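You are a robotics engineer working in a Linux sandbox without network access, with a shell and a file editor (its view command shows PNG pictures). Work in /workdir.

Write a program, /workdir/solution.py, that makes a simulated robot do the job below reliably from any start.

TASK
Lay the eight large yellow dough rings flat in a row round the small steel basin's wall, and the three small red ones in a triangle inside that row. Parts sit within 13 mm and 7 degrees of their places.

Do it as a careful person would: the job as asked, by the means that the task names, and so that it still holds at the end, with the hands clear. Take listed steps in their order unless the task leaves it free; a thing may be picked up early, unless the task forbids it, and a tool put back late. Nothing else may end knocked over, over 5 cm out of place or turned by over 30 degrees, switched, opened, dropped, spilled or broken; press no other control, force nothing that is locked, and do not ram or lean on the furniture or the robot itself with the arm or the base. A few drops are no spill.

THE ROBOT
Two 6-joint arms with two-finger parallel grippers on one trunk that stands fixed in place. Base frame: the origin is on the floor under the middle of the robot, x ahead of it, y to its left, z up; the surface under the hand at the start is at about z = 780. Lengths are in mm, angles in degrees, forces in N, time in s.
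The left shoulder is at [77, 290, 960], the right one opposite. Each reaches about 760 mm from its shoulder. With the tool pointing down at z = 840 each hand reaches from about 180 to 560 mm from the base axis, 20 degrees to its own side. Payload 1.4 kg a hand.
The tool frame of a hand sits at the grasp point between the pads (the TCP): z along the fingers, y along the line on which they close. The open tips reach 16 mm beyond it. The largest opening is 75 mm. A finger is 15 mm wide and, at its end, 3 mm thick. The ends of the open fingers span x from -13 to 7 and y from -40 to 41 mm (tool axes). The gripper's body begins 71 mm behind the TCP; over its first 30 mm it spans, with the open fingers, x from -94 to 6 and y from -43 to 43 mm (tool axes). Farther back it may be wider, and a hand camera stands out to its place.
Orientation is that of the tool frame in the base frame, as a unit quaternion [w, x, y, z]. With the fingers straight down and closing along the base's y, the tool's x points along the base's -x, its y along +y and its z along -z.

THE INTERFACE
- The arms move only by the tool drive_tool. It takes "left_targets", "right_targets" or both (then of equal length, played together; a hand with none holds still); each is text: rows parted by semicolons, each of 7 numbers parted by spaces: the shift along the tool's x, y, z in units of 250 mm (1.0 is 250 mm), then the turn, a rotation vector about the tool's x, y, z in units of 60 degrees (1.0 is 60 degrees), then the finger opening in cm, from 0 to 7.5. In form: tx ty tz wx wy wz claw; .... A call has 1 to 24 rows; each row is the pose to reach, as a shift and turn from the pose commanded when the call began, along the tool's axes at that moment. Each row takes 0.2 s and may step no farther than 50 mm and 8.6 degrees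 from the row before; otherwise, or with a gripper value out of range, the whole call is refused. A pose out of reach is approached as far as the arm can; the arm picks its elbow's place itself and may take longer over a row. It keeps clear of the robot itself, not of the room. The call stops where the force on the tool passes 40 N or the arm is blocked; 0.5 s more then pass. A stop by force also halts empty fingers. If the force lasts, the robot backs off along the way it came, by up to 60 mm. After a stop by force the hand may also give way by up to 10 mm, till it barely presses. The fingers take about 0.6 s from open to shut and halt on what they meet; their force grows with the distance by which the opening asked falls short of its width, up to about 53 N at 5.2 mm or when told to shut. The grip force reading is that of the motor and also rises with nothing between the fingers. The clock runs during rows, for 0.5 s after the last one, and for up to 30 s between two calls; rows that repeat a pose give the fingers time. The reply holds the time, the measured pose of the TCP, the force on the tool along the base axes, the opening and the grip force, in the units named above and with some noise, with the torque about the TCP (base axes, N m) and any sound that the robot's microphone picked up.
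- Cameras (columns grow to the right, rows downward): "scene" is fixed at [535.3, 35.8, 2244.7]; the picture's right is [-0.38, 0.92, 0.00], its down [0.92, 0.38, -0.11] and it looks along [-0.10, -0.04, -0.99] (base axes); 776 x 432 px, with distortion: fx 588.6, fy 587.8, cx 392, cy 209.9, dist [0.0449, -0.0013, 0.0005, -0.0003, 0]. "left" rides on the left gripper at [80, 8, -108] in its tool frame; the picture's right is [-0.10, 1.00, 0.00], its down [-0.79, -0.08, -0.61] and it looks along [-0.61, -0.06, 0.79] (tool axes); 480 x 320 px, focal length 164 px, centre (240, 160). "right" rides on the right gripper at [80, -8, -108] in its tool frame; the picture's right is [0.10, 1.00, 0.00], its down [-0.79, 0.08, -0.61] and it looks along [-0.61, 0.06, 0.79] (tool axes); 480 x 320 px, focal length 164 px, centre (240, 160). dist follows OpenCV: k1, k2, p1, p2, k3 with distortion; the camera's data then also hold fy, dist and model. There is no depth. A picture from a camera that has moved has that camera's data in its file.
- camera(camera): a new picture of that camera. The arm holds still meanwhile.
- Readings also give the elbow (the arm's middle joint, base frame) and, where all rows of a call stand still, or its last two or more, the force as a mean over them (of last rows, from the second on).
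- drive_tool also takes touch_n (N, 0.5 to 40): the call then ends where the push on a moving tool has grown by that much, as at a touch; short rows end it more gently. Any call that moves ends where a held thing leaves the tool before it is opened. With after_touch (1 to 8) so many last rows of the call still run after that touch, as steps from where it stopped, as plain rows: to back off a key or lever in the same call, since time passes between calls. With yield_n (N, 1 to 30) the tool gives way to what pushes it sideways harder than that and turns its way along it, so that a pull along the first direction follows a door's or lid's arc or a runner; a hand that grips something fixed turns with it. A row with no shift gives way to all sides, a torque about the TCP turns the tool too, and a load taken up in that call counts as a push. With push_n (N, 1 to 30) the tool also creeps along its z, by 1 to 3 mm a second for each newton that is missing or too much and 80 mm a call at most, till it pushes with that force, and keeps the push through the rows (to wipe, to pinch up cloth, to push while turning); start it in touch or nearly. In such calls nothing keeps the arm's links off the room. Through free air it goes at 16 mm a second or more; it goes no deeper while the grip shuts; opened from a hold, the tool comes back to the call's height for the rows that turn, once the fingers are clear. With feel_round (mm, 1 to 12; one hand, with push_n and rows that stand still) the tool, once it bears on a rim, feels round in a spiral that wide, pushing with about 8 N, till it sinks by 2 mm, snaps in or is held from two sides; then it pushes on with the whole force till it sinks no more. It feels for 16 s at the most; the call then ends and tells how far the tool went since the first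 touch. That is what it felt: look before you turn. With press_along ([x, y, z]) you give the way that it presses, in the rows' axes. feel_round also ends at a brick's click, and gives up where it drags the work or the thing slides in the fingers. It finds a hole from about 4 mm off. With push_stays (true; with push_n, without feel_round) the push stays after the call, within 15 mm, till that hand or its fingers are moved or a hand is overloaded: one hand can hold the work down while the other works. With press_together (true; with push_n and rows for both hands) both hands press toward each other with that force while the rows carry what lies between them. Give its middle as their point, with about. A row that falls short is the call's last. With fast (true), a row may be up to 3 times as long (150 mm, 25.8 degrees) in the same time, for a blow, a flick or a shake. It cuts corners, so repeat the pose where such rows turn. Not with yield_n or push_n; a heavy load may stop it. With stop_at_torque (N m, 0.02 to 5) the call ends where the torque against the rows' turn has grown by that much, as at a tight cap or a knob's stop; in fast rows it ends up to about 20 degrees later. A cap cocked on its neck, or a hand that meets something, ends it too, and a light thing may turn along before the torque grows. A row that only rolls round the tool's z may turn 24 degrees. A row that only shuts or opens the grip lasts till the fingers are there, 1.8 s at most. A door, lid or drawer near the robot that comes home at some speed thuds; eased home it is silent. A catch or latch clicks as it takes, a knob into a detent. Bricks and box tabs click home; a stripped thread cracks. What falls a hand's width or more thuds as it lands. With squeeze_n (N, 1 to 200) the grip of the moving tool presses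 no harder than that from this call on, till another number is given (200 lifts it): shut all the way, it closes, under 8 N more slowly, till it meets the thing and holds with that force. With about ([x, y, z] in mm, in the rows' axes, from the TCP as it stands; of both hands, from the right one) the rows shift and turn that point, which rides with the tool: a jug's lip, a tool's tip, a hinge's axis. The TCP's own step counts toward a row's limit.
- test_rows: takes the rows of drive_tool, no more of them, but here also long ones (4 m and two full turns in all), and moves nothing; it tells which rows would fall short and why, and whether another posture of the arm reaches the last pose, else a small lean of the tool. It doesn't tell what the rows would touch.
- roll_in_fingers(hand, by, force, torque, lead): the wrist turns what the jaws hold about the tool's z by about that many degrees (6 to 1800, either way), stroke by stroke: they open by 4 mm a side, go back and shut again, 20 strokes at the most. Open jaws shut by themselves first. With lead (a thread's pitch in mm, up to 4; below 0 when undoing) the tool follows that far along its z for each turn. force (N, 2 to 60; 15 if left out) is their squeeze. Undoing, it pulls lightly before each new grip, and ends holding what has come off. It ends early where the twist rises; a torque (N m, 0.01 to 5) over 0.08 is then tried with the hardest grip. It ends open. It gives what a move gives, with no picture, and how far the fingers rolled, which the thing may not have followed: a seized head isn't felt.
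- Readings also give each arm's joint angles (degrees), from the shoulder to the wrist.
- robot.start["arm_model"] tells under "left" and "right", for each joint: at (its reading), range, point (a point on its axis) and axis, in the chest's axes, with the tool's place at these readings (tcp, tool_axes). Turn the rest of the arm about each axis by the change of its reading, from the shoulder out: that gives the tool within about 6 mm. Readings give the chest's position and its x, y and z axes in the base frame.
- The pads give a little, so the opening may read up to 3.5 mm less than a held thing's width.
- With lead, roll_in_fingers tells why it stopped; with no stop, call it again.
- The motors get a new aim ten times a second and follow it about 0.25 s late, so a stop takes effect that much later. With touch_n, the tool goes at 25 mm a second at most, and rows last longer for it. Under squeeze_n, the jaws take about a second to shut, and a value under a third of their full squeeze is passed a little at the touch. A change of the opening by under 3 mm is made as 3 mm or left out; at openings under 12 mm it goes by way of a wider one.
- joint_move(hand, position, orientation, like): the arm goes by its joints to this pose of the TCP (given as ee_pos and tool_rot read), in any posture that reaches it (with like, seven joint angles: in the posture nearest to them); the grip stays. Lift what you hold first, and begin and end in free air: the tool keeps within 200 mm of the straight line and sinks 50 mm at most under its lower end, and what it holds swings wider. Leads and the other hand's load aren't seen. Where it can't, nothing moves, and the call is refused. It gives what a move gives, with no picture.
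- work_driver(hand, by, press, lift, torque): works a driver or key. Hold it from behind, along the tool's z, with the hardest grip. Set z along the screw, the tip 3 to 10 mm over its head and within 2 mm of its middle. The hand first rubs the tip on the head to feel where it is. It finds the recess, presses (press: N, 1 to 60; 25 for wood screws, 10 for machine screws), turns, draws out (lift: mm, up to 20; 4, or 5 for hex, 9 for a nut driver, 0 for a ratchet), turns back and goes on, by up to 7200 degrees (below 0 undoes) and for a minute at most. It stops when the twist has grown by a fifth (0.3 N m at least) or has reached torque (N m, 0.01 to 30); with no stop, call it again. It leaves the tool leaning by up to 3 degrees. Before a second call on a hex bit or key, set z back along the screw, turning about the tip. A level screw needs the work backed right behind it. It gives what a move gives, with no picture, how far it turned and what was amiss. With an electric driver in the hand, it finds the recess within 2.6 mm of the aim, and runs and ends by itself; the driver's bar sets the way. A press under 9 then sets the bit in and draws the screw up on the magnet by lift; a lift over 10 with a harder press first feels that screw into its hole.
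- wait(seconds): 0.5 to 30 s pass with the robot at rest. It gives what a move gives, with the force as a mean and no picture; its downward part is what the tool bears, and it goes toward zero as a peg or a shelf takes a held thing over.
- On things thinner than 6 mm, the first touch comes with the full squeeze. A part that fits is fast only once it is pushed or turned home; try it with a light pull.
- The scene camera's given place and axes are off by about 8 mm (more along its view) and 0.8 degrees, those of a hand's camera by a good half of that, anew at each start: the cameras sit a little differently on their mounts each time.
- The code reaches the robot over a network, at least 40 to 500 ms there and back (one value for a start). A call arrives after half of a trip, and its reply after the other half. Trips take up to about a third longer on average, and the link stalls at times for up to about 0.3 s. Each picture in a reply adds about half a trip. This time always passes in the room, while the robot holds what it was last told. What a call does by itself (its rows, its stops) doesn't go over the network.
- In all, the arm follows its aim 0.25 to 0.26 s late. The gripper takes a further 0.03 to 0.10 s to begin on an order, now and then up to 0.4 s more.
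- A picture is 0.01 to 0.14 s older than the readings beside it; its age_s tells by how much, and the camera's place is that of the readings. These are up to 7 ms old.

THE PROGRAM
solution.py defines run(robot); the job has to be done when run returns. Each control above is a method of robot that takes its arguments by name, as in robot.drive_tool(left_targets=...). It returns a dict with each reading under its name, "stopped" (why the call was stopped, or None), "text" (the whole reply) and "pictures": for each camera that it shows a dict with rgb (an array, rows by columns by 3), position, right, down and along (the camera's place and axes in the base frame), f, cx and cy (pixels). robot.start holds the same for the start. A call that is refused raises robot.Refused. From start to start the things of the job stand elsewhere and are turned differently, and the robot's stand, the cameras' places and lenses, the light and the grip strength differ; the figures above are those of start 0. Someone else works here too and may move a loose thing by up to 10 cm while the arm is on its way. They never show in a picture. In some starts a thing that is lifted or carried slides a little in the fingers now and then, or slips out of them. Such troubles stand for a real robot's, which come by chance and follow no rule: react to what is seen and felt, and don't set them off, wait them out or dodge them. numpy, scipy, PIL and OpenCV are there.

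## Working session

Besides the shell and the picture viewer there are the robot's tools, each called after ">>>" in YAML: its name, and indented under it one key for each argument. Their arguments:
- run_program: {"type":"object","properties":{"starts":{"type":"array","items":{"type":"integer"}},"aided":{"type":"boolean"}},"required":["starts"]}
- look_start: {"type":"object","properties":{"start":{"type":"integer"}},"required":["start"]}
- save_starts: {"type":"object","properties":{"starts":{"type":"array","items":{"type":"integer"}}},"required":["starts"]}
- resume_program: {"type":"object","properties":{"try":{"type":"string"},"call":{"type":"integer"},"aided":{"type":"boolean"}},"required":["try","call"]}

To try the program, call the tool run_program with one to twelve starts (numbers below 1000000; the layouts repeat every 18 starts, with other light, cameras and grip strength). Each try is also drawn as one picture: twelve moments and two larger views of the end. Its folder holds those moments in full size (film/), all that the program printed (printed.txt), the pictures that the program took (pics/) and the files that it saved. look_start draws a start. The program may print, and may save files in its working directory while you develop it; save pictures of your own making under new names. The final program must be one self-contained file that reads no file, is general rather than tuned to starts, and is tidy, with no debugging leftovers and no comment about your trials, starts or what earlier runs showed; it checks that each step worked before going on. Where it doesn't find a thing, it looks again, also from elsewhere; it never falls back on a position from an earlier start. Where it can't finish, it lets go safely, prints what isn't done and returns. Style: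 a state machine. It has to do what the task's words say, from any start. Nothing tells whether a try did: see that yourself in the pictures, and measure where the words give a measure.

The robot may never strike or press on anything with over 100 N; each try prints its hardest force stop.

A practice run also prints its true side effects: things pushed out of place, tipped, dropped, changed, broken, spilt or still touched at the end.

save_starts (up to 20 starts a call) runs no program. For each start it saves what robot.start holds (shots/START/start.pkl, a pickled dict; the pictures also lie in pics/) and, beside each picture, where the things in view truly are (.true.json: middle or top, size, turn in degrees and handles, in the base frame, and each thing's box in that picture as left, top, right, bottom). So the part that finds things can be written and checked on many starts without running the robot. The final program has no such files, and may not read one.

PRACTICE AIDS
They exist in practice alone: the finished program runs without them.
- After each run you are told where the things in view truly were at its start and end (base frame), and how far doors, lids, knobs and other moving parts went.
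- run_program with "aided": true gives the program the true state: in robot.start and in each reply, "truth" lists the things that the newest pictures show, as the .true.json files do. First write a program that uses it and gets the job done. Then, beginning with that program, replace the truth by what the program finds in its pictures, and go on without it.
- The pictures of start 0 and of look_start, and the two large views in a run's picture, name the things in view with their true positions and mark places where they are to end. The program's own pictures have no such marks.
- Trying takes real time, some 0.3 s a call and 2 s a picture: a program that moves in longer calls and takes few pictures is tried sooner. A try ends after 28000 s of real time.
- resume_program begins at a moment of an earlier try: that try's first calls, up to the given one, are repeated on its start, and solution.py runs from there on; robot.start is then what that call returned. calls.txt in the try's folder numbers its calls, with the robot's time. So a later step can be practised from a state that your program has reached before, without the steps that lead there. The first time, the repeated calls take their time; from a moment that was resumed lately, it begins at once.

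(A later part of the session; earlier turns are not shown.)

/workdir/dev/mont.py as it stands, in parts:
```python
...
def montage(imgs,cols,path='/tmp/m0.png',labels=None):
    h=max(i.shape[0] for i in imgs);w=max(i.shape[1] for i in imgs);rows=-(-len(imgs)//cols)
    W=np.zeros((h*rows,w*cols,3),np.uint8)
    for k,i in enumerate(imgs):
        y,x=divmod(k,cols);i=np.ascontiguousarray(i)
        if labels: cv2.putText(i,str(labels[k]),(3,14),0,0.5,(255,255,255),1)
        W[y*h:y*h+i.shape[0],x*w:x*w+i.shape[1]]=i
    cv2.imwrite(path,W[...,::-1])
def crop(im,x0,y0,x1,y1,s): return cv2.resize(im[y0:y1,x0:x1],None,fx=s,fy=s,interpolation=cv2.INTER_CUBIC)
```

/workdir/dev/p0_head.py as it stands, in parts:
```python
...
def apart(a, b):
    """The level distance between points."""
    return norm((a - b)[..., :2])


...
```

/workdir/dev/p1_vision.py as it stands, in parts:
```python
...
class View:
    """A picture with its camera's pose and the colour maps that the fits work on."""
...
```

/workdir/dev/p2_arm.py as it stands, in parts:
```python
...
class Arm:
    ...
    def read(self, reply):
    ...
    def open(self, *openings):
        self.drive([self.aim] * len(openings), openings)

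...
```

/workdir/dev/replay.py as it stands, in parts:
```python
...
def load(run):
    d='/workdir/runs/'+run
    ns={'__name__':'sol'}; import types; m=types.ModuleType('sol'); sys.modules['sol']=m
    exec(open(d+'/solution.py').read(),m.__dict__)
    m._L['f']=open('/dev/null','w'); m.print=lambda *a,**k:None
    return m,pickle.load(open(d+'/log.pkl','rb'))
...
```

```bash
cd /workdir/dev; cat p4_job.py; cat p5_dbg.py
```

```text
# ---------------------------------------------------------------------------- the job

State = Enum("State", "SURVEY CALIBRATE SEARCH DECIDE APPROACH GRASP CARRY LAY INSPECT RECOVER FINISH DONE")
MOST_VISITS = {State.SURVEY: 70, State.CARRY: 80, State.INSPECT: 70, State.RECOVER: 20}
MOST_TRIES = 8                                # for each ring
LOW = 14.0                                    # the last look is taken from so far above


def match(seen, known):
    """Pair the things that a hand camera shows with known ones, allowing for a common shift."""
    pairs = [(a, b) for a in seen for b in known if a.kind == b.kind and apart(a.centre, b.centre) < 90]
    if not pairs:
        return []
    shifts = np.array([b.centre - a.centre for a, b in pairs])
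    agree = apart(shifts[:, None], shifts) < 15
    best = np.argmax(agree.sum(1) - norm(shifts) / 40)
    return [pair for pair, fits in zip(pairs, agree[best]) if fits]


class Job:
    """The state machine: each state is a method that returns the next state."""

    def __init__(self, robot):
        self.robot = robot
        self.arms = [Arm(robot, side) for side in ("left", "right")]
        self.table = None
        self.transfer = None                  # the one under way
        self.gripped = None                   # its ring in the tool frame, as it was pinched
        self.rotation = self.target = None    # how and where its ring is to be set down
        self.tried_places = []
        self.searched = set()
        self.calibrated = self.verified = False

    def run(self):
        state, visits = State.SURVEY, Counter()
        while state is not State.DONE:
            visits[state] += 1
            if visits[state] > MOST_VISITS.get(state, np.inf):
                state = State.FINISH
            dbg("==", state.name)  #DBG
            try:
                state = getattr(self, state.name.lower())()
            except (Stopped, self.robot.Refused) as reason:
                print(f"{state.name.lower()} was cut short: {reason}")
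                state = State.RECOVER

    # Finding things

    def survey(self):
        """With both arms out of the way, see what lies where."""
        for arm in self.arms:
            arm.park()
            arm.refit()
        for _ in range(3):
            view = View(self.robot.camera(camera="scene")["pictures"]["scene"])
            basin = find_basin(view, Grid(*WORKSPACE), (30, 30, 1.5))
            if basin is not None:
                break
        else:
            basin = self.seek_basin()
        if basin is None:
            print("The basin is nowhere to be seen.")
            self.table = None
            return State.FINISH
        table = Table(view, at_height(basin, RIM_Z))
        if self.table:
            table.inherit(self.table)
        self.table = table
        dbg_table(table)  #DBG
        return State.DECIDE if self.calibrated else State.CALIBRATE

    def sweep(self):
        """Hand camera pictures of all the table within reach, each with a grid for its middle."""
        for arm in self.arms:
            inward = -np.sign(arm.kinematics.base[1])
            for azimuth, radius in ((35, 380), (30, 560), (0, 540), (0, 350), (-25, 380)):
                point = at_height(arm.kinematics.base + radius * heading(inward * azimuth), TABLE_Z)
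                pose = viewpoint(arm, self.table, point, 0.0)
                if pose:
                    arm.travel(*pose)
                    yield arm.look(), Grid(point - 200, point + 200)
            arm.park()

    def seek_basin(self):
        basins = (find_basin(view, grid, (30, 30, 5)) for view, grid in self.sweep())
        return next((basin for basin in basins if basin is not None), None)

    def search(self):
        """Look with the hand cameras for rings that the scene camera doesn't show."""
        table = self.table
        for view, grid in self.sweep():
            for ring in find_rings(view, grid, table.resting, (30, 30, 8), 30.0):
                near = any(other.kind == ring.kind and apart(other.centre, ring.centre) < 15 for other in table.rings)
                if table.lacks(ring.kind) and not near:
                    table.seat(ring, ring.normal)
                    table.rings.append(replace(ring, sightings=[]))
            if not any(map(table.lacks, COUNT)):
                break
        return State.SURVEY

    def calibrate(self):
        """Learn how each arm's readings and camera sit in the scene camera's frame."""
        table = self.table
        known = table.rings + [Ring("steel", table.basin)]
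        for arm in self.arms:
            own = [ring.centre for ring in table.rings if ring.centre[1] * arm.kinematics.base[1] > 0]
            middle = np.mean(own, 0) if own else at_height(arm.kinematics.base + (380, 0, 0), BOARD_Z)
            errors = []
            for point, roll in ((table.basin, 0), (middle, -60), (middle, 60), ((middle + table.basin) / 2, 0)):
                pose = viewpoint(arm, table, point, roll)
                if not pose:
                    continue
                arm.open(75.0, 75.0)
                arm.travel(*pose)
                view, grid = arm.look(), Grid(point - 230, point + 230)
                arm.open(12.0, 12.0)
                errors.append(arm.mount_error(view, arm.look()))
                seen = find_rings(view, grid, table.resting, (30, 30, 30), 15.0)
                rim = find_basin(view, grid, (30, 30, 30))
                pairs = match(seen + ([] if rim is None else [Ring("steel", rim)]), known)
                for a, b in pairs:
                    arm.note(view, a.centre, b.centre)
                arm.refit()
                dbg(arm.side, "seen", len(seen), "rim", rim, "pairs", len(pairs), "mount", errors[-1], "offsets", arm.offsets, arm.shift)  #DBG
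                dbg("   ", [np.round(a.centre - b.centre, 1).tolist() for a, b in pairs])  #DBG
            errors = [error for error in errors if error is not None]
            if errors:
                arm.mount = arm.mount + np.median(errors, 0)
            arm.park()
        self.calibrated = True
        return State.SURVEY

    # Choosing

    def decide(self):
        """Choose the next transfer: the yellow row first, and rings astray in the basin before others."""
        table = self.table
        for kind in COUNT:
            places = table.free_places(kind)
            loose = [ring for ring in table.rings
                     if ring.kind == kind and not table.is_placed(ring) and ring.tries < MOST_TRIES]
            strays = [ring for ring in loose if table.holds(ring.centre)]
            outside = [ring for ring in loose if ring not in strays]
            choices = [([ring], place) for ring in strays for place in places + [None]]
            choices += [(outside, place) for place in places if outside]
            for rings, place in choices:
                if place is None or table.roomiest(kind, place, rings[0])[1] > -3:
                    self.transfer = plan_transfer(self.arms, table, rings, place)
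                    if self.transfer:
                        dbg_transfer(self.transfer, place)  #DBG
                        return State.APPROACH
            if places and table.lacks(kind) and kind not in self.searched:
                self.searched.add(kind)
                return State.SEARCH
            if places and loose and self.make_room(kind, places[0]):
                return State.DECIDE
        self.transfer = None
        return State.FINISH if self.verified else State.INSPECT

    def make_room(self, kind, place):
        """Mark the placed ring that crowds a place most for laying anew; tells whether there is one."""
        gaps = self.table.gaps(kind, place)[1:]
        crowding = [(gap, ring) for gap, ring in zip(gaps, self.table.rings)
                    if gap < 0 and self.table.is_placed(ring) and ring.tries < MOST_TRIES]
        if crowding:
            min(crowding, key=lambda entry: entry[0])[1].faulty = True
        return bool(crowding)

    # Picking up

    def approach(self):
        """Hover over the ring and see how it lies; plan anew where that is not as was thought."""
        arm, ring = self.transfer.arm, self.transfer.ring
        ring.tries += 1
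        arm.open(APPROACH_OPENING)
        for _ in range(4):
            grip, normal, height = self.transfer.grip, ring.normal, ring.centre[2]
            arm.hover(grip.position, grip.rotation)
            view = arm.look()
            seen = locate_ring(view, ring, 15.0, (10, 10, 5))
            dbg_seen("hover", arm, ring, seen)  #DBG
            if seen is None:
                self.table.rings.remove(ring)
                break
            self.table.seat(ring, seen.normal)
            arm.note(view, seen.centre, ring.centre)
            arm.anchor(view, seen.centre, ring.centre, 0.7)
            ring.sightings = [(view, ring.centre)] + seen.sightings[1:]
            if angle_between(normal, ring.normal) < 5 and abs(height - ring.centre[2]) < 2:
                return State.GRASP
            self.transfer = plan_transfer([arm], self.table, [ring], self.transfer.place)
            if not self.transfer:
                break
            dbg_transfer(self.transfer, None)  #DBG
        return State.SURVEY

    def grasp(self):
        """Lower the fingers astride the ring's wall, pinch it and lift it."""
        arm, ring, grip = self.transfer.arm, self.transfer.ring, self.transfer.grip
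        axis = grip.rotation[:, 2]
        arm.step(grip.position - LOW * axis, grip.rotation)
        view = arm.look()
        seen = locate_ring(view, ring, 7.5, (5, 5, 3), 8.0)
        dbg_seen("low", arm, ring, seen)  #DBG
        if seen:
            arm.anchor(view, seen.centre, ring.centre, 0.4)
            arm.mend(grip.position - LOW * axis, grip.rotation, 3.0)
            error = arm.step(grip.position - 4 * axis, grip.rotation, touching=True)
            dbg("  astride", error @ grip.rotation)  #DBG
            if norm(error) < 4.5:             # else a finger stands on something
                arm.step(grip.position + 2 * axis, grip.rotation, touching=True)
                dbg("  down", (arm.pose()[0] - grip.position) @ grip.rotation)  #DBG
                if arm.pinch(WALL_WIDTH[ring.kind]):
                    dbg("  pinch", arm.opening, arm.width, arm.squeeze)  #DBG
                    arm.held = self.gripped = ring.in_tool(grip.position, grip.rotation)
                    self.table.rings.remove(ring)
                    self.tried_places, self.verified = [], False
                    arm.refit()
                    arm.rise()
                    self.check_hand()
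                    return State.CARRY
        arm.open(APPROACH_OPENING)
        arm.rise(LOW)
        return State.SURVEY

    def see_held(self, view):
        """See whether the ring has moved in the fingers; tells whether it is seen or felt there."""
        arm, gripped = self.transfer.arm, self.gripped
        seen = locate_ring(view, gripped.carried(*arm.pose()), 7.5, (4, 4, 3), 6.0)
        dbg_held(arm, gripped, seen)  #DBG
        if seen and seen.quality > 0.65:
            seen = seen.in_tool(*arm.pose())
            shift, ray = seen.centre - gripped.centre, unit(seen.centre - arm.mount)
            along = ray * (shift @ ray)
            if norm(shift) < 14:              # the pinch itself bends the ring a little
                bend = shrink(np.cross(gripped.normal, seen.normal), np.radians(7))
                arm.held = Ring(seen.kind, gripped.centre + shrink(shift - along, 2) + shrink(along, 5),
                                turn(bend) @ gripped.normal)
                return True
        return arm.squeeze > FELT

    def check_hand(self):
        """Make sure of the ring in the fingers; returns the picture, with that ring masked."""
        arm = self.transfer.arm
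        view = arm.look()
        if not self.see_held(view):
            raise Stopped("the ring is not in the fingers")
        ring = arm.held.carried(*arm.pose())
        view.hide(ring.centre + (ring.radius + TUBE) * spokes(ring.normal, 16), 4)
        return view

    # Setting down

    def carry(self):
        """Bring the ring over its place."""
        arm, place = self.transfer.arm, self.transfer.place
        self.rotation = plan_drop(arm, self.table, self.transfer.grip.side, place)
        if self.rotation is not None:
            arm.hover(arm.laying(place, self.rotation), self.rotation)
            if self.line_up():
                return State.LAY
        return self.divert()

    def line_up(self):
        """Look at the place and its neighbours, and choose the very point; tells whether all is well."""
        arm, place, table = self.transfer.arm, self.transfer.place, self.table
        view = self.check_hand()
        if table.holds(place):
            rim = locate_basin(view, table.basin, 10.0, (6, 6, 3))
            dbg("  rim", None if rim is None else rim - table.basin)  #DBG
            if rim is None or apart(rim, table.basin) > 15:
                return False
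            arm.note(view, rim, table.basin)
            arm.anchor(view, rim, table.basin, 0.7)
        seen = find_rings(view, Grid(place - 100, place + 100), table.resting, (6, 6, 1.5), 5.0)
        dbg_neighbours(table, seen)  #DBG
        table.take_in(seen)
        self.target, gap = table.roomiest(arm.held.kind, place)
        dbg("  target", self.target - place, "gap %.1f" % gap)  #DBG
        return gap > -4

    def divert(self):
        """The place can't be used: head for a spare spot on a board instead."""
        transfer, table = self.transfer, self.table
        self.tried_places.append(transfer.place)
        spots = [spot for spot in table.spare_spots(transfer.ring.kind) if not table.holds(spot)
                 and all(apart(spot, tried) > 30 for tried in self.tried_places)]
        if not spots:
            self.put_back()
            return State.SURVEY
        transfer.place = min(spots, key=lambda spot: apart(spot, transfer.ring.centre))
        transfer.arm.refit()
        return State.CARRY

    def lay(self):
        """Lower the ring, look once more, set it down and let go."""
        arm = self.transfer.arm
        arm.step(arm.laying(self.target, self.rotation) + LOW * UP, self.rotation)
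        if not self.line_up():
            arm.rise()
            return self.divert()
        position = arm.laying(self.target, self.rotation)
        arm.mend(position + LOW * UP, self.rotation, 2.5)
        arm.mend(position + UP, self.rotation, 1.4)
        dbg("  laid", arm.pose()[0] - position)  #DBG
        self.table.rings.append(Ring(arm.held.kind, self.target, tries=self.transfer.ring.tries))
        self.let_go(arm)
        return State.INSPECT if self.table.holds(self.target) else State.SURVEY

    def put_back(self):
        """Set the held ring down where it was taken from."""
        arm, grip = self.transfer.arm, self.transfer.grip
        arm.refit()
        arm.hover(grip.position, grip.rotation)
        arm.step(grip.position + 3 * UP, grip.rotation, touching=True)
        self.let_go(arm)

    @staticmethod
    def let_go(arm):
        arm.held = None
        arm.open(RELEASE_OPENING)
        arm.rise(LOW)

    # Checking

    def basin_views(self, arm):
        """Pictures of the basin: from where the hand is, if it is there, then from two sides."""
        if not arm.parked:
            yield arm.look()
        for roll in (-50, 50):
            pose = viewpoint(arm, self.table, at_height(self.table.basin, FLOOR_Z), roll)
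            if pose:
                arm.travel(*pose)
                yield arm.look()

    def inspect(self):
        """Check that the ring just laid and its neighbours lie flat; at the end, that all do."""
        table = self.table
        if self.transfer:
            arm, middle, radius = self.transfer.arm, self.target, 30
        else:
            arm = min(self.arms, key=lambda arm: apart(arm.kinematics.base, table.basin))
            middle, radius, self.verified = table.basin, RIM_RADIUS, True
        rings = [ring for ring in table.rings if apart(ring.centre, middle) < radius]
        seen = {ring: replace(ring, sightings=[]) for ring in rings}
        for count, view in enumerate(self.basin_views(arm)):
            rim = locate_basin(view, table.basin, 10.0, (6, 6, 3))
            if rim is not None:
                arm.anchor(view, rim, table.basin, 0.7)
            for ring in rings:
                seen[ring] = locate_ring(view, seen[ring], 7.5, (5, 5, 3), 20.0) or seen[ring]
                dbg_inspect(table, ring, seen[ring])  #DBG
            if self.transfer and all(ring.sightings and ring.tilt < 5 for ring in seen.values()):
                break
        for ring in rings:
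            if not seen[ring].sightings:
                table.rings.remove(ring)
            elif seen[ring].tilt > 6 and table.gaps(ring.kind, seen[ring].centre, ring).min() < 1:
                ring.faulty = True
                table.seat(ring, seen[ring].normal)
        return State.SURVEY

    def recover(self):
        """After a stop: get clear, and go on with the ring if it is still in the fingers."""
        for arm in self.arms:
            if arm.held and self.see_held(arm.look()):
                arm.rise()
                return self.divert()
            if not arm.parked:
                arm.held = None
                arm.open(max(arm.opening, RELEASE_OPENING))
                arm.rise()
        return State.SURVEY

    def finish(self):
        """Leave the hands empty and clear, and say what is not done."""
        for arm in self.arms:
            try:
                if arm.held:
                    self.put_back()
                arm.park()
            except (Stopped, self.robot.Refused) as reason:
                print(f"The {arm.side} hand could not be brought clear: {reason}")
        missing = {kind: len(self.table.free_places(kind)) if self.table else count for kind, count in COUNT.items()}
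        for kind, count in missing.items():
            if count:
                print(f"Not done: {count} of the {COUNT[kind]} {kind} rings are not flat in their places.")
        if not any(missing.values()):
            print("All rings lie in their places." if self.verified else "The last check was not made.")
        return State.DONE


def run(robot):
    Job(robot).run()


# ---- development wrapper
import pickle, time, traceback
np.set_printoptions(precision=1, suppress=True, linewidth=200)
LIMIT = 1000
_L = {"log": [], "truth": {}, "clock": 0.0, "f": None, "t0": time.time()}

def dbg(*a):
    if _L["f"] is None: _L["f"] = open("dbg.txt", "w")
    if a and a[0] == "==": a = a + ("t=%.0f call=%d" % (_L["clock"], len(_L["log"])),)
    print(*a, file=_L["f"], flush=True)

def _true(kind, point):
    """True ring nearest to a table-frame point; returns it with its centre in the table frame."""
    off = _L.get("off")
    c = [x for x in _L["truth"].get("last", []) if "dough ring" in x["name"] and kind in x["name"]]
    if off is None or not c: return None
    x = min(c, key=lambda x: apart(off(np.array(x["centre"])), point))
    return off(np.array(x["centre"])), x["tilt"]

def dbg_table(t):
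    T = _L["truth"].get("last", [])
    s = ""
    b = [x for x in T if "small steel basin" in x["name"]]
    if b:
        b = np.array(b[0]["centre"]); d = at_height(t.basin - b, 0)
        B = np.array([x["centre"] for x in T if "dough ring" in x["name"]]); A = np.array([r.centre for r in t.rings])
        if "off" not in _L:
            D = apart(A[:, None], B + d); j = D.argmin(1); ok = D.min(1) < 25
            za, zb = A[ok, 0] + 1j * A[ok, 1], B[j[ok], 0] + 1j * B[j[ok], 1]
            k = np.linalg.lstsq(np.c_[zb, np.ones(len(zb))], za, rcond=None)[0]
            _L["off"] = lambda p: np.array([(k[0] * (p[0] + 1j * p[1]) + k[1]).real, (k[0] * (p[0] + 1j * p[1]) + k[1]).imag, p[2]])
            dbg("  scene scale %.4f turn %.2f" % (abs(k[0]), np.angle(k[0], deg=True)))
        s = "basin err %s TRUE " % (t.basin - _L["off"](b))[:2] + " ".join("r%.1f/a%.0f/z%.1f/t%.0f" % (apart(c, b), bearing(c - b), c[2], x["tilt"]) for x in T if "dough ring" in x["name"] for c in [np.array(x["centre"])] if apart(c, b) < 119)
    dbg("  table", t.basin[:2], len(t.rings), "placed", sum(map(t.is_placed, t.rings)), "phase", {k: round(float(v)) for k, v in t.phase.items()}, s)
    dbg("   in basin", " ".join("r%.1f/a%.0f%s" % (apart(r.centre, t.basin), bearing(r.centre - t.basin), "F" * r.faulty) for r in t.rings if t.holds(r.centre)))

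def dbg_transfer(t, place):
    a = t.arm; j = a.solve(t.grip.position, t.grip.rotation); w = (a.kinematics.gearing @ j + a.kinematics.zero)[3:]
    dbg("  transfer", a.side, t.ring.kind, t.ring.centre, "tilt %.0f" % t.ring.tilt, "->", t.place, "" if place is None or place is t.place else "RELAY", "cost %.1f" % t.cost, "side", t.grip.side, "wrist", w, "tries", t.ring.tries)

def dbg_seen(tag, arm, ring, seen):
    x = _true(ring.kind, ring.centre)
    dbg(" ", tag, "NONE" if seen is None else "d %s tilt %.0f dir %.0f q %.2f" % (seen.centre - ring.centre, seen.tilt, bearing(seen.normal), seen.quality), "guess tilt %.0f dir %.0f" % (ring.tilt, bearing(ring.normal)), "" if x is None else "true d %s tilt %.0f" % (x[0] - ring.centre, x[1]))

def dbg_held(arm, g, seen):
    p, R = arm.pose(); h = seen.in_tool(p, R) if seen else None
    x = _true(g.kind, g.carried(p, R).centre)
    dbg("  held", g.centre, np.degrees(np.arcsin(g.normal[:2])), "->", "NONE" if h is None else "d %s %s q %.2f" % (h.centre - g.centre, np.degrees(np.arcsin(h.normal[:2]) - np.arcsin(g.normal[:2])), seen.quality), "sq %.1f w %.1f" % (arm.squeeze, arm.width), "exp tilt %.0f" % g.carried(p, R).tilt, "" if x is None else "true d %s tilt %.0f" % ((x[0] - p) @ R - g.centre, x[1]))

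def dbg_neighbours(t, seen):
    out = []
    for r in seen:
        x = _true(r.kind, r.centre); k = t.ring_at(r.kind, r.centre)
        out.append("%s%s q%.1f" % ("NEW" if k is None else "", r.centre - (x[0] if x else k.centre if k else 0), r.quality))
    if out: dbg("  near", *out)

def dbg_inspect(t, ring, seen):
    x = _true(ring.kind, ring.centre); R = _L.get("job").rotation
    dbg("  inspect", ring.kind, "n", len(seen.sightings), "d", seen.centre - ring.centre, "tilt %.1f q %.2f gap %.1f" % (seen.tilt, seen.quality, t.gaps(ring.kind, seen.centre, ring).min()), "" if x is None else "true d %s (tool %s) tilt %.1f" % (x[0] - ring.centre, (x[0] - ring.centre) @ R, x[1]))

class _Spy:
    def __init__(self, robot):
        self._r, self.start, self.Refused = robot, robot.start, robot.Refused
    def __getattr__(self, name):
        def call(**kw):
            r = getattr(self._r, name)(**kw)
            _L["clock"] = r.get("clock", _L["clock"])
            if r.get("truth"):
                T = r["truth"]; _L["truth"]["last"] = T.get("things", T) if isinstance(T, dict) else T
            _L["log"].append((name, kw, r))
            if name == "drive_tool" and len(_L["log"]) > 1:
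                for sd in ("left", "right"):
                    t = kw.get(sd + "_targets")
                    if t and t.count(";") < 2 and float(t.split()[-1]) < 1.4 and "job" in _L and _L["job"].calibrated:
                        dbg("    stroke %.2f -> %.1f / %.1f" % (10 * float(t.split()[-1]), r[sd + "_gripper_width"], r[sd + "_gripper_force"]))
            if _L["clock"] > LIMIT: raise KeyError("dev limit")
            if r.get("stopped"): dbg("  STOPPED", name, r["stopped"])
            return r
        return call

def run(robot):
    try:
        _L["job"] = Job(_Spy(robot)); _L["job"].run()
    except Exception:
        dbg(traceback.format_exc()); print(traceback.format_exc()[-300:])
    finally:
        print("clock %.0f calls %d real %.0f" % (_L["clock"], len(_L["log"]), time.time() - _L["t0"]))
        pickle.dump((robot.start, _L["log"]), open("log.pkl", "wb"))
```

```bash
cd /workdir; ls; ls runs; ls shots | head -40; cat dev/t_plan.py; cat dev/mont.py; cat dev/replay.py; cat dev/an_block.py
```

```text
__pycache__
dev
pics
runs
shots
solution.py
start0
002_start1
003_start0
004_start5
004_start9
005_start12
006_start5
007_start5
008_start13
008_start5
009_start5
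009_start8
010_start5
010_start8
011_start5
011_start7
012_start5
013_start5
014_start5
015_start5
016_start5
017_start5
0
1
10
11
12
13
14
15
16
17
2
3
4
5
6
7
8
9
from mont import *
import json,time,types
exec(''.join(open(f).read() for f in ('p0_head.py','p1_vision.py','p2_arm.py','p3_plan.py','p4_job.py')))
np.set_printoptions(precision=0,suppress=True,linewidth=170)
dbg=dbg_transfer=lambda *a:None
for s in map(int,sys.argv[1:]):
    st=pickle.load(open(f'/workdir/shots/{s}/start.pkl','rb'));T=json.load(open(f'/workdir/shots/{s}/pics/000_scene.true.json'))['things']
    st.setdefault('stopped',None)
    job=Job(types.SimpleNamespace(start=st))
    v=View(st['pictures']['scene']);b=find_basin(v,Grid(*WORKSPACE),(30,30,1.5));t=job.table=Table(v,at_height(b,RIM_Z))
    off=at_height(b-[x for x in T if 'basin' in x['name']][0]['centre'],0)
    for a in job.arms: a.shift=off.copy()
    for x in T:
        if 'dough ring' in x['name'] and apart(np.array([r.centre for r in t.rings]),np.array(x['centre'])+off).min()>25:
            t.rings.append(t.resting('red' if 'red' in x['name'] else 'yellow',np.array(x['centre'])+off))
    out=[];t0=time.time()
    for k in range(30):
        if job.decide() is not State.APPROACH: break
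        tr=job.transfer;arm=tr.arm;tr.ring.tries+=1
        arm.held=tr.ring.in_tool(tr.grip.position,tr.grip.rotation);t.rings.remove(tr.ring)
        R=plan_drop(arm,t,tr.grip.side,tr.place)
        sl=arm.held.carried(np.zeros(3),R).tilt if R is not None else -1
        final=apart(t.places(tr.ring.kind),tr.place).min()<1
        out.append('%s%s%.0f%s'%(arm.side[0].upper() if final else arm.side[0],'' if final else ('b' if t.holds(tr.place) else 'w'),tr.cost,'' if sl<12 and sl>=0 else '(s%d)'%sl))
        t.rings.append(Ring(tr.ring.kind,tr.place,tries=tr.ring.tries));arm.held=None
    vp=[viewpoint(a,t,t.basin,0) is not None for a in job.arms]
    print(s,b[:2]-off[:2],'placed',sum(map(t.is_placed,t.rings)),'%.0fs'%(time.time()-t0),vp,' '.join(out),flush=True)
import sys,pickle,numpy as np,cv2
def montage(imgs,cols,path='/tmp/m0.png',labels=None):
    h=max(i.shape[0] for i in imgs);w=max(i.shape[1] for i in imgs);rows=-(-len(imgs)//cols)
    W=np.zeros((h*rows,w*cols,3),np.uint8)
    for k,i in enumerate(imgs):
        y,x=divmod(k,cols);i=np.ascontiguousarray(i)
        if labels: cv2.putText(i,str(labels[k]),(3,14),0,0.5,(255,255,255),1)
        W[y*h:y*h+i.shape[0],x*w:x*w+i.shape[1]]=i
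    cv2.imwrite(path,W[...,::-1])
def crop(im,x0,y0,x1,y1,s): return cv2.resize(im[y0:y1,x0:x1],None,fx=s,fy=s,interpolation=cv2.INTER_CUBIC)
"""replay(run) -> module namespace, with a fake robot that feeds the logged replies."""
import pickle,os,sys,numpy as np
class End(BaseException): pass
class Fake:
    class Refused(Exception): pass
    def __init__(s,start,log,upto=10**9): s.start,s.log,s.i,s.upto=start,log,0,upto
    def __getattr__(s,name):
        def call(**kw):
            if s.i>=min(len(s.log),s.upto): raise End()
            n,k,r=s.log[s.i]; assert n==name,(s.i,n,name); s.i+=1; return r
        return call
def load(run):
    d='/workdir/runs/'+run
    ns={'__name__':'sol'}; import types; m=types.ModuleType('sol'); sys.modules['sol']=m
    exec(open(d+'/solution.py').read(),m.__dict__)
    m._L['f']=open('/dev/null','w'); m.print=lambda *a,**k:None
    return m,pickle.load(open(d+'/log.pkl','rb'))
def play(m,data,upto=10**9):
    fake=Fake(*data,upto); m.fake=fake
    job=m._L['job']=m.Job(m._Spy(fake))
    try: job.run()
    except End: pass
    return job
from mont import *
exec(''.join(open(f).read() for f in ('p0_head.py','p1_vision.py','p2_arm.py')))
np.set_printoptions(precision=1,suppress=True,linewidth=200)
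st,log=pickle.load(open(f'/workdir/runs/{sys.argv[1]}/log.pkl','rb'))
for rg in sys.argv[2:]:
    a,b=map(int,rg.split('-'))
    for i in range(a,b+1):
        n,k,r=log[i]
        if "left_tool_rot" not in r: continue
        sd='left' if 'left_targets' in k or k.get('camera')=='left' or k.get('hand')=='left' else 'right'
        R=Rotation.from_quat(np.roll(r[sd+'_tool_rot'],-1)).as_matrix();p=np.array(r[sd+'_ee_pos'])
        T=r.get('truth') or []
        T=T.get('things',T) if isinstance(T,dict) else T
        bs=[x['centre'] for x in T if 'basin' in x['name']]
        print(i,n,sd[0],p,'xdir %.0f'%bearing(R[:,0]),'z',R[:,2]*57.3,'F',r[sd+'_wrist_force'],'T',r[sd+'_wrist_torque'],'w',r[sd+'_gripper_width'],bs,np.array(r[sd+'_joint angles']))
    print()
```

View /workdir/start0/pics/000_scene.png

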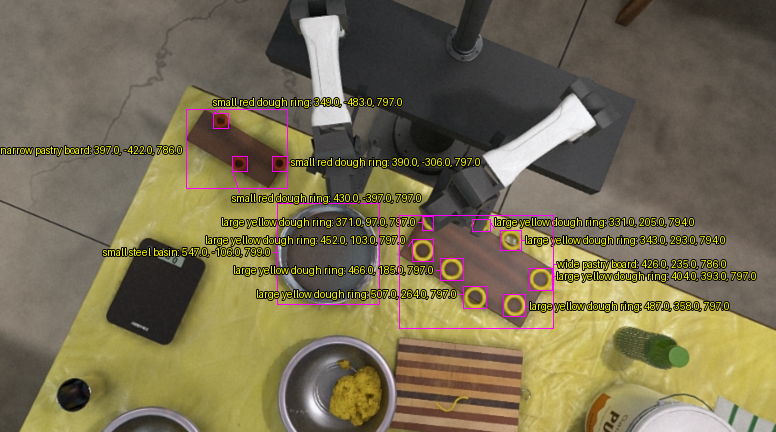

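```bash
cd /workdir/runs/011_start5; ls; head -c 6000 dbg.txt; echo; head -60 calls.txt | cut -c1-150; cd /workdir/dev; python - <<'E'
import pickle
st,log=pickle.load(open('/workdir/runs/011_start5/log.pkl','rb'))
for n,k,r in log[30:62]:
    print(n, r.get('clock'), list(r.get('pictures',{})), sum(v.count(';')+1 for kk,v in k.items() if 'targets' in kk))
print(log[40][2]['text'])
E
```

```text
calls.txt
dbg.txt
film
film.png
log.pkl
pics
printed.txt
solution.py
== SURVEY t=0 call=0
  scene scale 1.0095 turn -0.13
  table [465.6 -74.5] 11 placed 0 phase {'yellow': 0, 'red': 0} basin err [0.1 1.2] TRUE 
   in basin 
== CALIBRATE t=10 call=5
left seen 2 rim [455.4 -68.1 815.7] pairs 2 mount None offsets [-0.5  0.1 -0.2 -0.2  0.3  0.9] [ 3.4 -7.8 -0.1]
    [[-1.8, 4.1, 0.0], [-10.2, 6.4, 0.7]]
left seen 8 rim None pairs 7 mount None offsets [-0.   0.1 -0.3 -0.3 -0.2  1.6] [ 8.1 -2.1  0.4]
    [[-5.8, -0.6, 1.1], [-11.8, -0.5, 7.8], [-5.2, -0.9, -0.8], [3.3, -4.8, -6.9], [-1.0, -1.9, -3.7], [7.0, -10.6, -10.2], [-5.1, -2.8, -2.9]]
left seen 8 rim None pairs 7 mount [1.4 2.  0.9] offsets [ 0.2 -0.2  0.2 -0.3  0.4  1.5] [10.5 -5.5  0.6]
    [[-4.8, 7.3, 12.0], [6.5, 4.4, -1.1], [6.8, 6.0, -0.8], [17.6, 3.9, -6.9], [21.4, 10.4, -10.1], [5.6, 2.5, 1.3], [9.2, 7.7, -2.2]]
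left seen 6 rim [465.2 -74.7 816.5] pairs 7 mount None offsets [ 0.8 -0.7  0.8 -0.3  0.5  2.2] [13.  -2.2  1.3]
    [[4.2, -2.3, -0.5], [3.7, -1.2, -0.8], [-0.4, -1.7, 2.0], [16.0, -2.1, -6.6], [9.7, 0.5, -3.7], [4.2, -2.9, -0.8], [-0.4, -0.3, 1.5]]
right seen 1 rim [461.8 -61.7 824.1] pairs 1 mount [0.  0.9 0.2] offsets [-0.6  0.5  0.4  0.2  0.4 -0. ] [ 5.  -5.1 -0.2]
    [[-3.8, 12.8, 9.1]]
right seen 5 rim None pairs 5 mount None offsets [-0.6 -0.1 -0.5  3.3 -1.2  0.5] [15.8 -7.8  2.8]
    [[-2.7, -10.8, -9.5], [1.0, -21.5, -14.1], [-3.9, -19.5, -9.0], [1.0, -9.1, -2.0], [-7.5, -10.9, 0.0]]
right seen 3 rim None pairs 3 mount None offsets [ 0.2 -0.4 -0.1  3.  -0.5  1.2] [ 16.  -11.8   2.2]
    [[19.3, 4.6, -16.2], [15.9, 10.7, -11.7], [7.2, 5.4, -3.9]]
right seen 2 rim [466.  -79.6 818.1] pairs 3 mount [-0.7  1.8 -1.1] offsets [ 0.6 -0.5 -0.5  3.9 -0.3  0.9] [ 17.  -13.    2.3]
    [[0.4, -3.1, -3.5], [2.6, -1.1, -3.1], [0.4, -5.1, 3.1]]
== SURVEY t=115 call=54
  table [465.6 -74.5] 11 placed 0 phase {'yellow': 0, 'red': 0} basin err [0.1 1.3] TRUE 
   in basin 
== DECIDE t=115 call=55
  transfer right yellow [401.1 106.  797. ] tilt 0 -> [540.6 -74.5 789. ]  cost 0.0 side 1 wrist [ -3.   -0.  104.5] tries 0
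== APPROACH t=115 call=55
  hover d [-10.5  -5.4  11.9] tilt 5 dir 15 q 0.93 guess tilt 0 dir 0 true d [ 0.2 -0.8  0. ] tilt 0
== GRASP t=132 call=60
  low d [2.9 1.2 2.8] tilt 3 dir 11 q 0.84 guess tilt 0 dir 0 true d [ 0.2  0.2 -1. ] tilt 0
  astride [ 0.4 -0.6 -1.6]
  down [ 0.2 -0.7 -5. ]
    stroke 11.60 -> 12.1 / 2.6
    stroke 11.14 -> 11.7 / 3.4
  pinch 11.14 11.7 3.4
  STOPPED drive_tool stopped in row 6 (right hand): the held thing left the tool; the commanded pose is now the measured one
  held [ -1.  -21.7  11. ] [0. 0.] -> d [-5.2  4.   3.8] [ 6.  -8.3] q 0.89 sq 2.3 w 11.3 exp tilt 0 true d [-2.5  1.   5.5] tilt 0
== CARRY t=149 call=70
  held [ -1.  -21.7  11. ] [0. 0.] -> NONE sq 1.5 w 11.3 exp tilt 0 true d [ 0.5 -0.5  1.7] tilt 0
  rim [-3.3 -0.6  0.8]
  target [0. 0. 0.] gap 1.3
== LAY t=154 call=72
  held [ -1.  -21.7  11. ] [0. 0.] -> NONE sq 1.9 w 11.3 exp tilt 0 true d [-1.1  2.6  1.2] tilt 0
  rim [-0.2  1.  -0.4]
  target [0. 0. 0.] gap 1.3
  laid [-0.6  0.2  0.7]
== INSPECT t=169 call=80
  inspect yellow n 0 d [0. 0. 0.] tilt 0.0 q 0.00 gap 1.3 true d [-1.4  0.6  0. ] (tool [-1.4  0.5  0. ]) tilt 0.0
  inspect yellow n 0 d [0. 0. 0.] tilt 0.0 q 0.00 gap 1.3 true d [-1.4  0.6  0. ] (tool [-1.4  0.5  0. ]) tilt 0.0
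  inspect yellow n 0 d [0. 0. 0.] tilt 0.0 q 0.00 gap 1.3 true d [-1.4  0.6  0. ] (tool [-1.4  0.5  0. ]) tilt 0.0
== SURVEY t=186 call=87
  table [465.6 -74.5] 11 placed 1 phase {'yellow': 0, 'red': 0} basin err [0.1 1.2] TRUE r73.0/a2/z789.0/t0
   in basin r73.9/a2
== DECIDE t=194 call=90
  transfer left yellow [405.6 291.8 797. ] tilt 0 -> [ 518.6 -127.6  789. ]  cost 2.1 side 1 wrist [  6.4  -0.7 -58.8] tries 0
== APPROACH t=194 call=90
  hover d [-1.7  1.4  4.9] tilt 1 dir -0 q 0.96 guess tilt 0 dir 0 true d [-0.8  0.1  0. ] tilt 0
== GRASP t=206 call=94
  low d [-0.1 -0.6  0.6] tilt 2 dir 7 q 0.86 guess tilt 0 dir 0 true d [-0.8  0.1  0. ] tilt 0
  astride [ 0.9  1.1 -0. ]
  down [0.8 0.7 0.7]
    stroke 11.60 -> 11.8 / 2.5
    stroke 10.85 -> 11.3 / 3.6
  pinch 10.850000000000001 11.3 3.6
  STOPPED drive_tool stopped in row 6 (left hand): the held thing left the tool; the commanded pose is now the measured one
  held [ -1.1 -21.6  14.4] [ 3.  -5.2] -> d [-4.5  3.3  1.7] [3.8 0.8] q 0.79 sq 2.2 w 11.1 exp tilt 0 true d [-3.2  2.9  1.2] tilt 2
== CARRY t=225 call=106
  held [ -1.1 -21.6  14.4] [ 3.  -5.2] -> d [-4.7  3.6  1. ] [ 8.1 -7.3] q 0.76 sq 1.7 w 11.1 exp tilt 11 true d [0.5 0.2 4.6] tilt 13
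  rim [-1.3  2.4  4.1]
  target [0. 0. 0.] gap 1.3
== LAY t=235 call=109
  held [ -1.1 -21.6  14.4] [ 3.  -5.2] -> d [-4.1  3.3  0.1] [ 7.3 -8.4] q 0.81 sq 1.8 w 11.1 exp tilt 12 true d [-1.6  0.6  1.3] tilt 14
  rim [-0.4 -1.   0.5]
  target [0. 0. 0.] gap 1.3
  laid [ 0.5 -0.6  2.1]
== INSPECT t=249 call=116
  inspect yellow n 1 d [ 1.1 -0.4  0. ] tilt 2.6 q 0.71 gap 0.2 true d [ 2.3 -1.8  0. ] (tool [ 0.7 -2.7  0.9]) tilt 0.0
== SURVEY t=249 call=117
  table [465.7 -74.6] 11 placed 2 phase {'yellow': 0, 'red': 0} basin err [0.1 2.1] TRUE r75.7/a-43/z789.0/t0 r73.1/a2/z789.0/t0
   in basin r76.9/a-44 r73.8/a2
== DECIDE t=259 call=121
  transfer left yellow [405.5 375.8 797. ] tilt 0 -> [518.7 -21.6 789. ]  cost 0.2 side 1 wrist [  6.7  -0.8 -50.5] tries 0
== APPROACH t=259 call=121
  hover d [-1.  -1.1  1.4] tilt 1 dir -95 q 0.93 guess tilt 0 dir 0 true d [-0.6  0.8  0. ] tilt 0
== GRASP t=270 call=125
  low d [-0.2  0.7  0.2] tilt 1 dir -94 q 0.93 guess tilt 0 dir 0 true d [-0.6  0.8  0. ] tilt 0
  astride [0.3 0.3 0.6]
  down [-1.4 -0.2  0.8]
    stroke 11.60 -> 10.4 / 7.9
  pinch 11.6 10.4 7.9
  held [ -1.1 -21.6  14. ] [ 3.9 -4.6] -> d [-3.9  4.9  0.7] [  4.1 -10.1] q 0.76 sq 5.6 w 10.0 exp tilt 1 true d [-1.4  3.3 -0.9] tilt 1
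== CARRY t=283 call=133
  held [ -1.1 -21.6  14. ] [ 3.9 -4.6] -> d [-4.   5.1  0.7] [ 3.8 -9.6] q 0.74 sq 5.3 w 10.0 exp tilt 1 true d [-0.2  0.8  0.8] tilt 3
  rim [ 0.2 -0.2  1.3]
  near [-1.6  4.6 -0.5] q0.8 [-0
1 2.9 s drive_tool
2 5.2 s joint_move
3 8.4 s drive_tool
4 9.9 s joint_move
5 10.3 s camera
6 12.8 s drive_tool
7 18.5 s drive_tool
8 22.8 s drive_tool
9 23.1 s camera
10 24.9 s drive_tool
11 25.3 s camera
12 27.2 s drive_tool
13 31.5 s drive_tool
14 31.8 s camera
15 33.6 s drive_tool
16 33.9 s camera
17 36.3 s drive_tool
18 41.9 s drive_tool
19 44.4 s drive_tool
20 44.7 s camera
21 46.5 s drive_tool
22 46.8 s camera
23 49.0 s drive_tool
24 54.3 s drive_tool
25 54.6 s camera
26 56.5 s drive_tool
27 56.8 s camera
28 61.0 s drive_tool
29 63.2 s joint_move
30 64.5 s drive_tool
31 70.1 s drive_tool
32 74.0 s drive_tool
33 74.3 s camera
34 76.1 s drive_tool
35 76.4 s camera
36 78.3 s drive_tool
37 84.0 s drive_tool
38 85.6 s drive_tool
39 86.0 s camera
40 87.8 s drive_tool
41 88.1 s camera
42 90.1 s drive_tool
43 95.8 s drive_tool
44 98.0 s drive_tool
45 98.4 s camera
46 100.2 s drive_tool
47 100.5 s camera
48 102.6 s drive_tool
49 107.0 s drive_tool
50 107.3 s camera
51 109.2 s drive_tool
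52 109.5 s camera
53 113.3 s drive_tool
54 115.3 s joint_move
55 115.7 s camera
56 118.5 s drive_tool
57 124.2 s drive_tool
58 129.8 s drive_tool
59 132.3 s drive_tool
60 132.6 s camera
drive_tool 70.1 [] 24
drive_tool 74.0 [] 15
camera None ['right'] 0
drive_tool 76.1 [] 2
camera None ['right'] 0
drive_tool 78.3 [] 2
drive_tool 84.0 [] 24
drive_tool 85.6 [] 4
camera None ['right'] 0
drive_tool 87.8 [] 2
camera None ['right'] 0
drive_tool 90.1 [] 2
drive_tool 95.8 [] 24
drive_tool 98.0 [] 7
camera None ['right'] 0
drive_tool 100.2 [] 2
camera None ['right'] 0
drive_tool 102.6 [] 2
drive_tool 107.0 [] 18
camera None ['right'] 0
drive_tool 109.2 [] 2
camera None ['right'] 0
drive_tool 113.3 [] 13
joint_move 115.3 [] 0
camera None ['scene'] 0
drive_tool 118.5 [] 1
drive_tool 124.2 [] 24
drive_tool 129.8 [] 24
drive_tool 132.3 [] 8
camera None ['right'] 0
drive_tool 134.8 [] 6
camera None ['right'] 0
taken
```

```bash
cd /workdir/dev; export OMP_NUM_THREADS=1; cat > t_tmp.py <<'E'
from mont import *
exec(''.join(open(f).read() for f in ('p0_head.py','p1_vision.py')))
st,log=pickle.load(open('/workdir/runs/011_start5/log.pkl','rb'))
ims=[];lab=[]
for i in (70,72,79,82,85,115):
    for j in (i,i+1,i-1):
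        n,k,r=log[j]
        if n=='camera' and k['camera']!='scene': break
    p=list(r['pictures'].values())[0];v=View(p)
    ims.append(p['rgb']);lab.append(j)
    ims.append(cv2.applyColorMap(np.uint8(np.clip(v.yellowness/0.8,0,1)*255),cv2.COLORMAP_JET)[...,::-1]);lab.append('%.2f'%v.cloth)
montage(ims,4,labels=lab)
E
python t_tmp.py
```

```text
(no output)
```

View /tmp/m0.png

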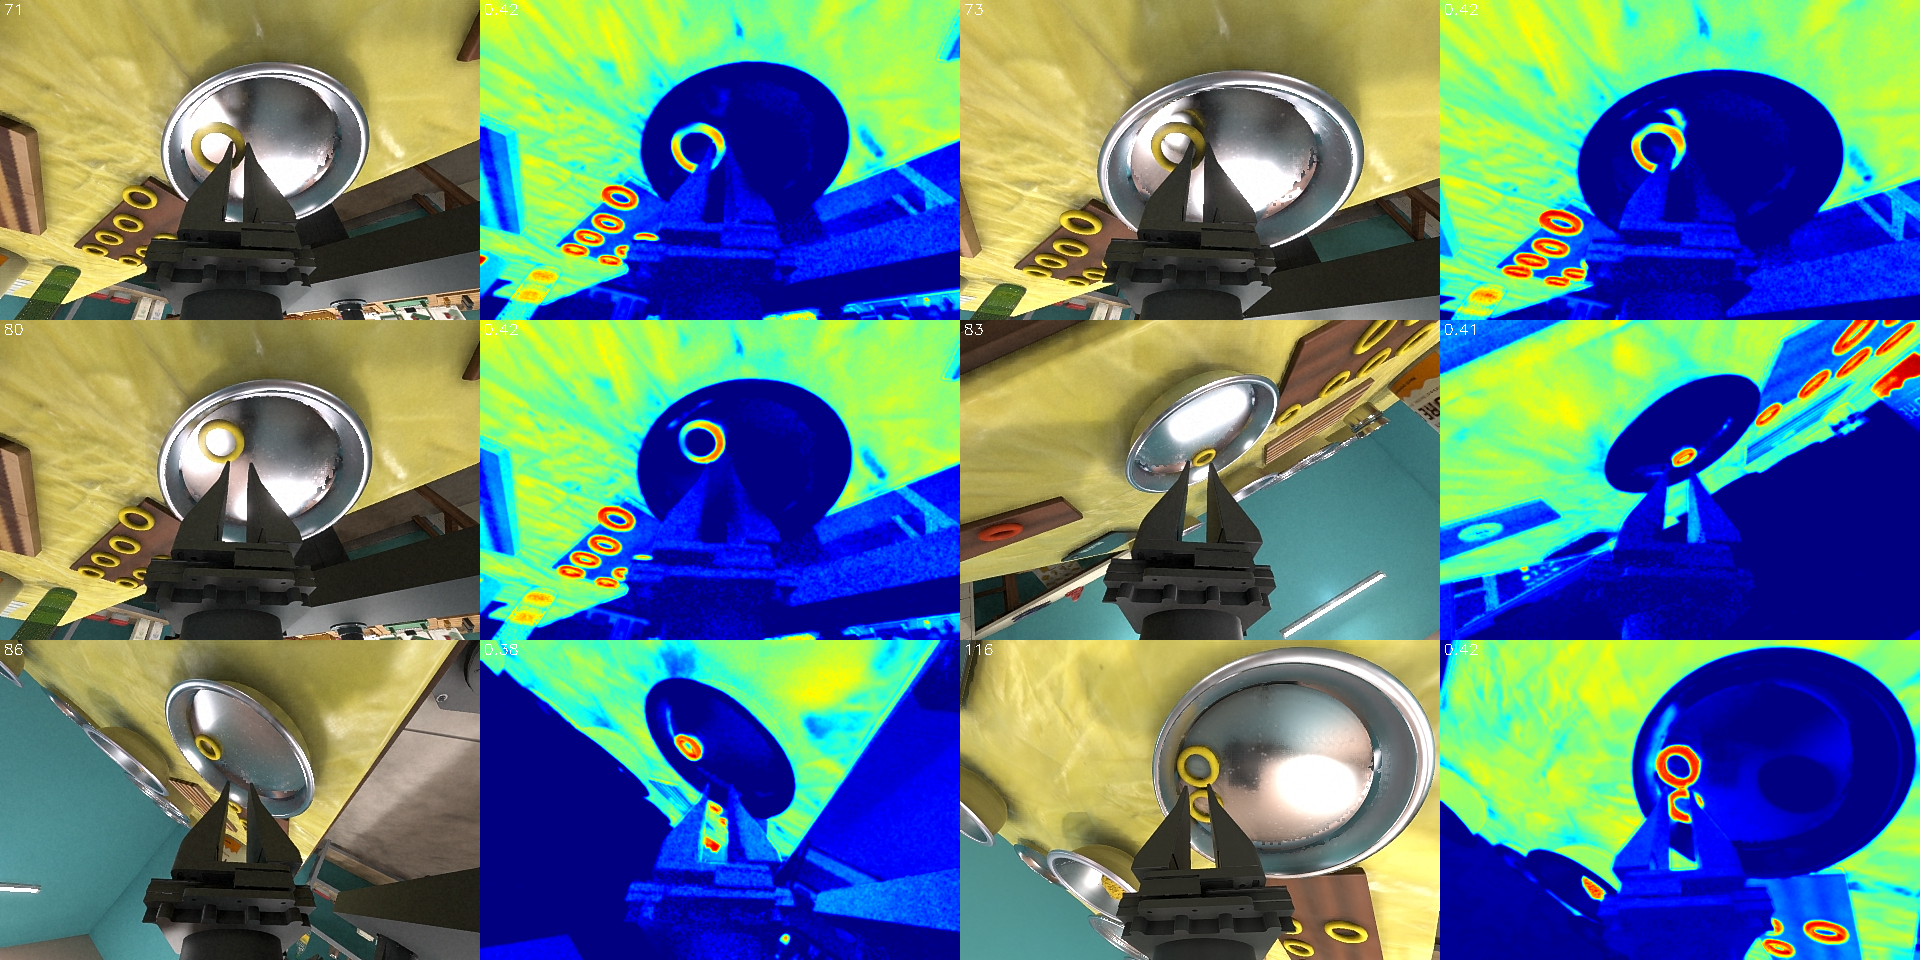

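```bash
cd /workdir/dev; export OMP_NUM_THREADS=1; cat > t_tmp.py <<'E'
from mont import *
exec(''.join(open(f).read() for f in ('p0_head.py','p1_vision.py')))
ims=[];lab=[]
for run in ('011_start5','011_start7'):
  st,log=pickle.load(open(f'/workdir/runs/{run}/log.pkl','rb'))
  cams=[j for j,(n,k,r) in enumerate(log) if n=='camera' and k['camera']!='scene']
  def inb(j):
      T=log[j][2]['truth'];T=T.get('things',T) if isinstance(T,dict) else T
      b=[x for x in T if 'small steel basin' in x['name']]
      p=list(log[j][2]['pictures'].values())[0]
      return b and apart(np.array(p['position']),np.array(b[0]['centre']))<170 and j>66
  c=[j for j in cams if inb(j)];print(run,c)
  for j in ([c[0],c[1],c[2],c[-2]] if run[-1]=='5' else [c[1],c[-1]]):
    p=list(log[j][2]['pictures'].values())[0];v=View(p)
    r,g,b=v.rgb.transpose(2,0,1)
    cloth=(v.yellowness>0.27)&(abs(v.redness)<0.09)&(g>60)
    cc=np.median((g-b)[cloth])
    ims.append(crop(p['rgb'],120,40,360,200,2));lab.append(j)
    ims.append(crop(cv2.applyColorMap(np.uint8(np.clip((g-b)/140,0,1)*255),cv2.COLORMAP_JET)[...,::-1],120,40,360,200,2));lab.append('%.2f'%cc)
montage(ims,4,labels=lab)
E
python t_tmp.py
```

```text
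011_start5 [69, 71, 73, 80, 108, 110, 116, 135, 137, 145, 163, 165, 173, 194, 196, 202, 216, 220, 222, 231, 233, 235, 244, 257, 259, 261, 276, 278, 280, 295, 297, 310, 312, 322, 324, 326, 333, 347, 349, 351, 366, 370, 374, 376, 378, 393, 395, 403, 405, 407, 414, 429, 431, 443, 447, 449]
011_start7 [74, 76, 80, 93, 96, 99, 119, 121, 127, 201, 203, 209, 261, 263, 272, 310, 312, 318, 331, 333, 346, 350, 353, 355, 357, 365, 388, 390, 392, 399, 401, 403, 411, 423, 462, 470, 483, 498, 501, 505, 507, 518, 521, 523, 525]
```

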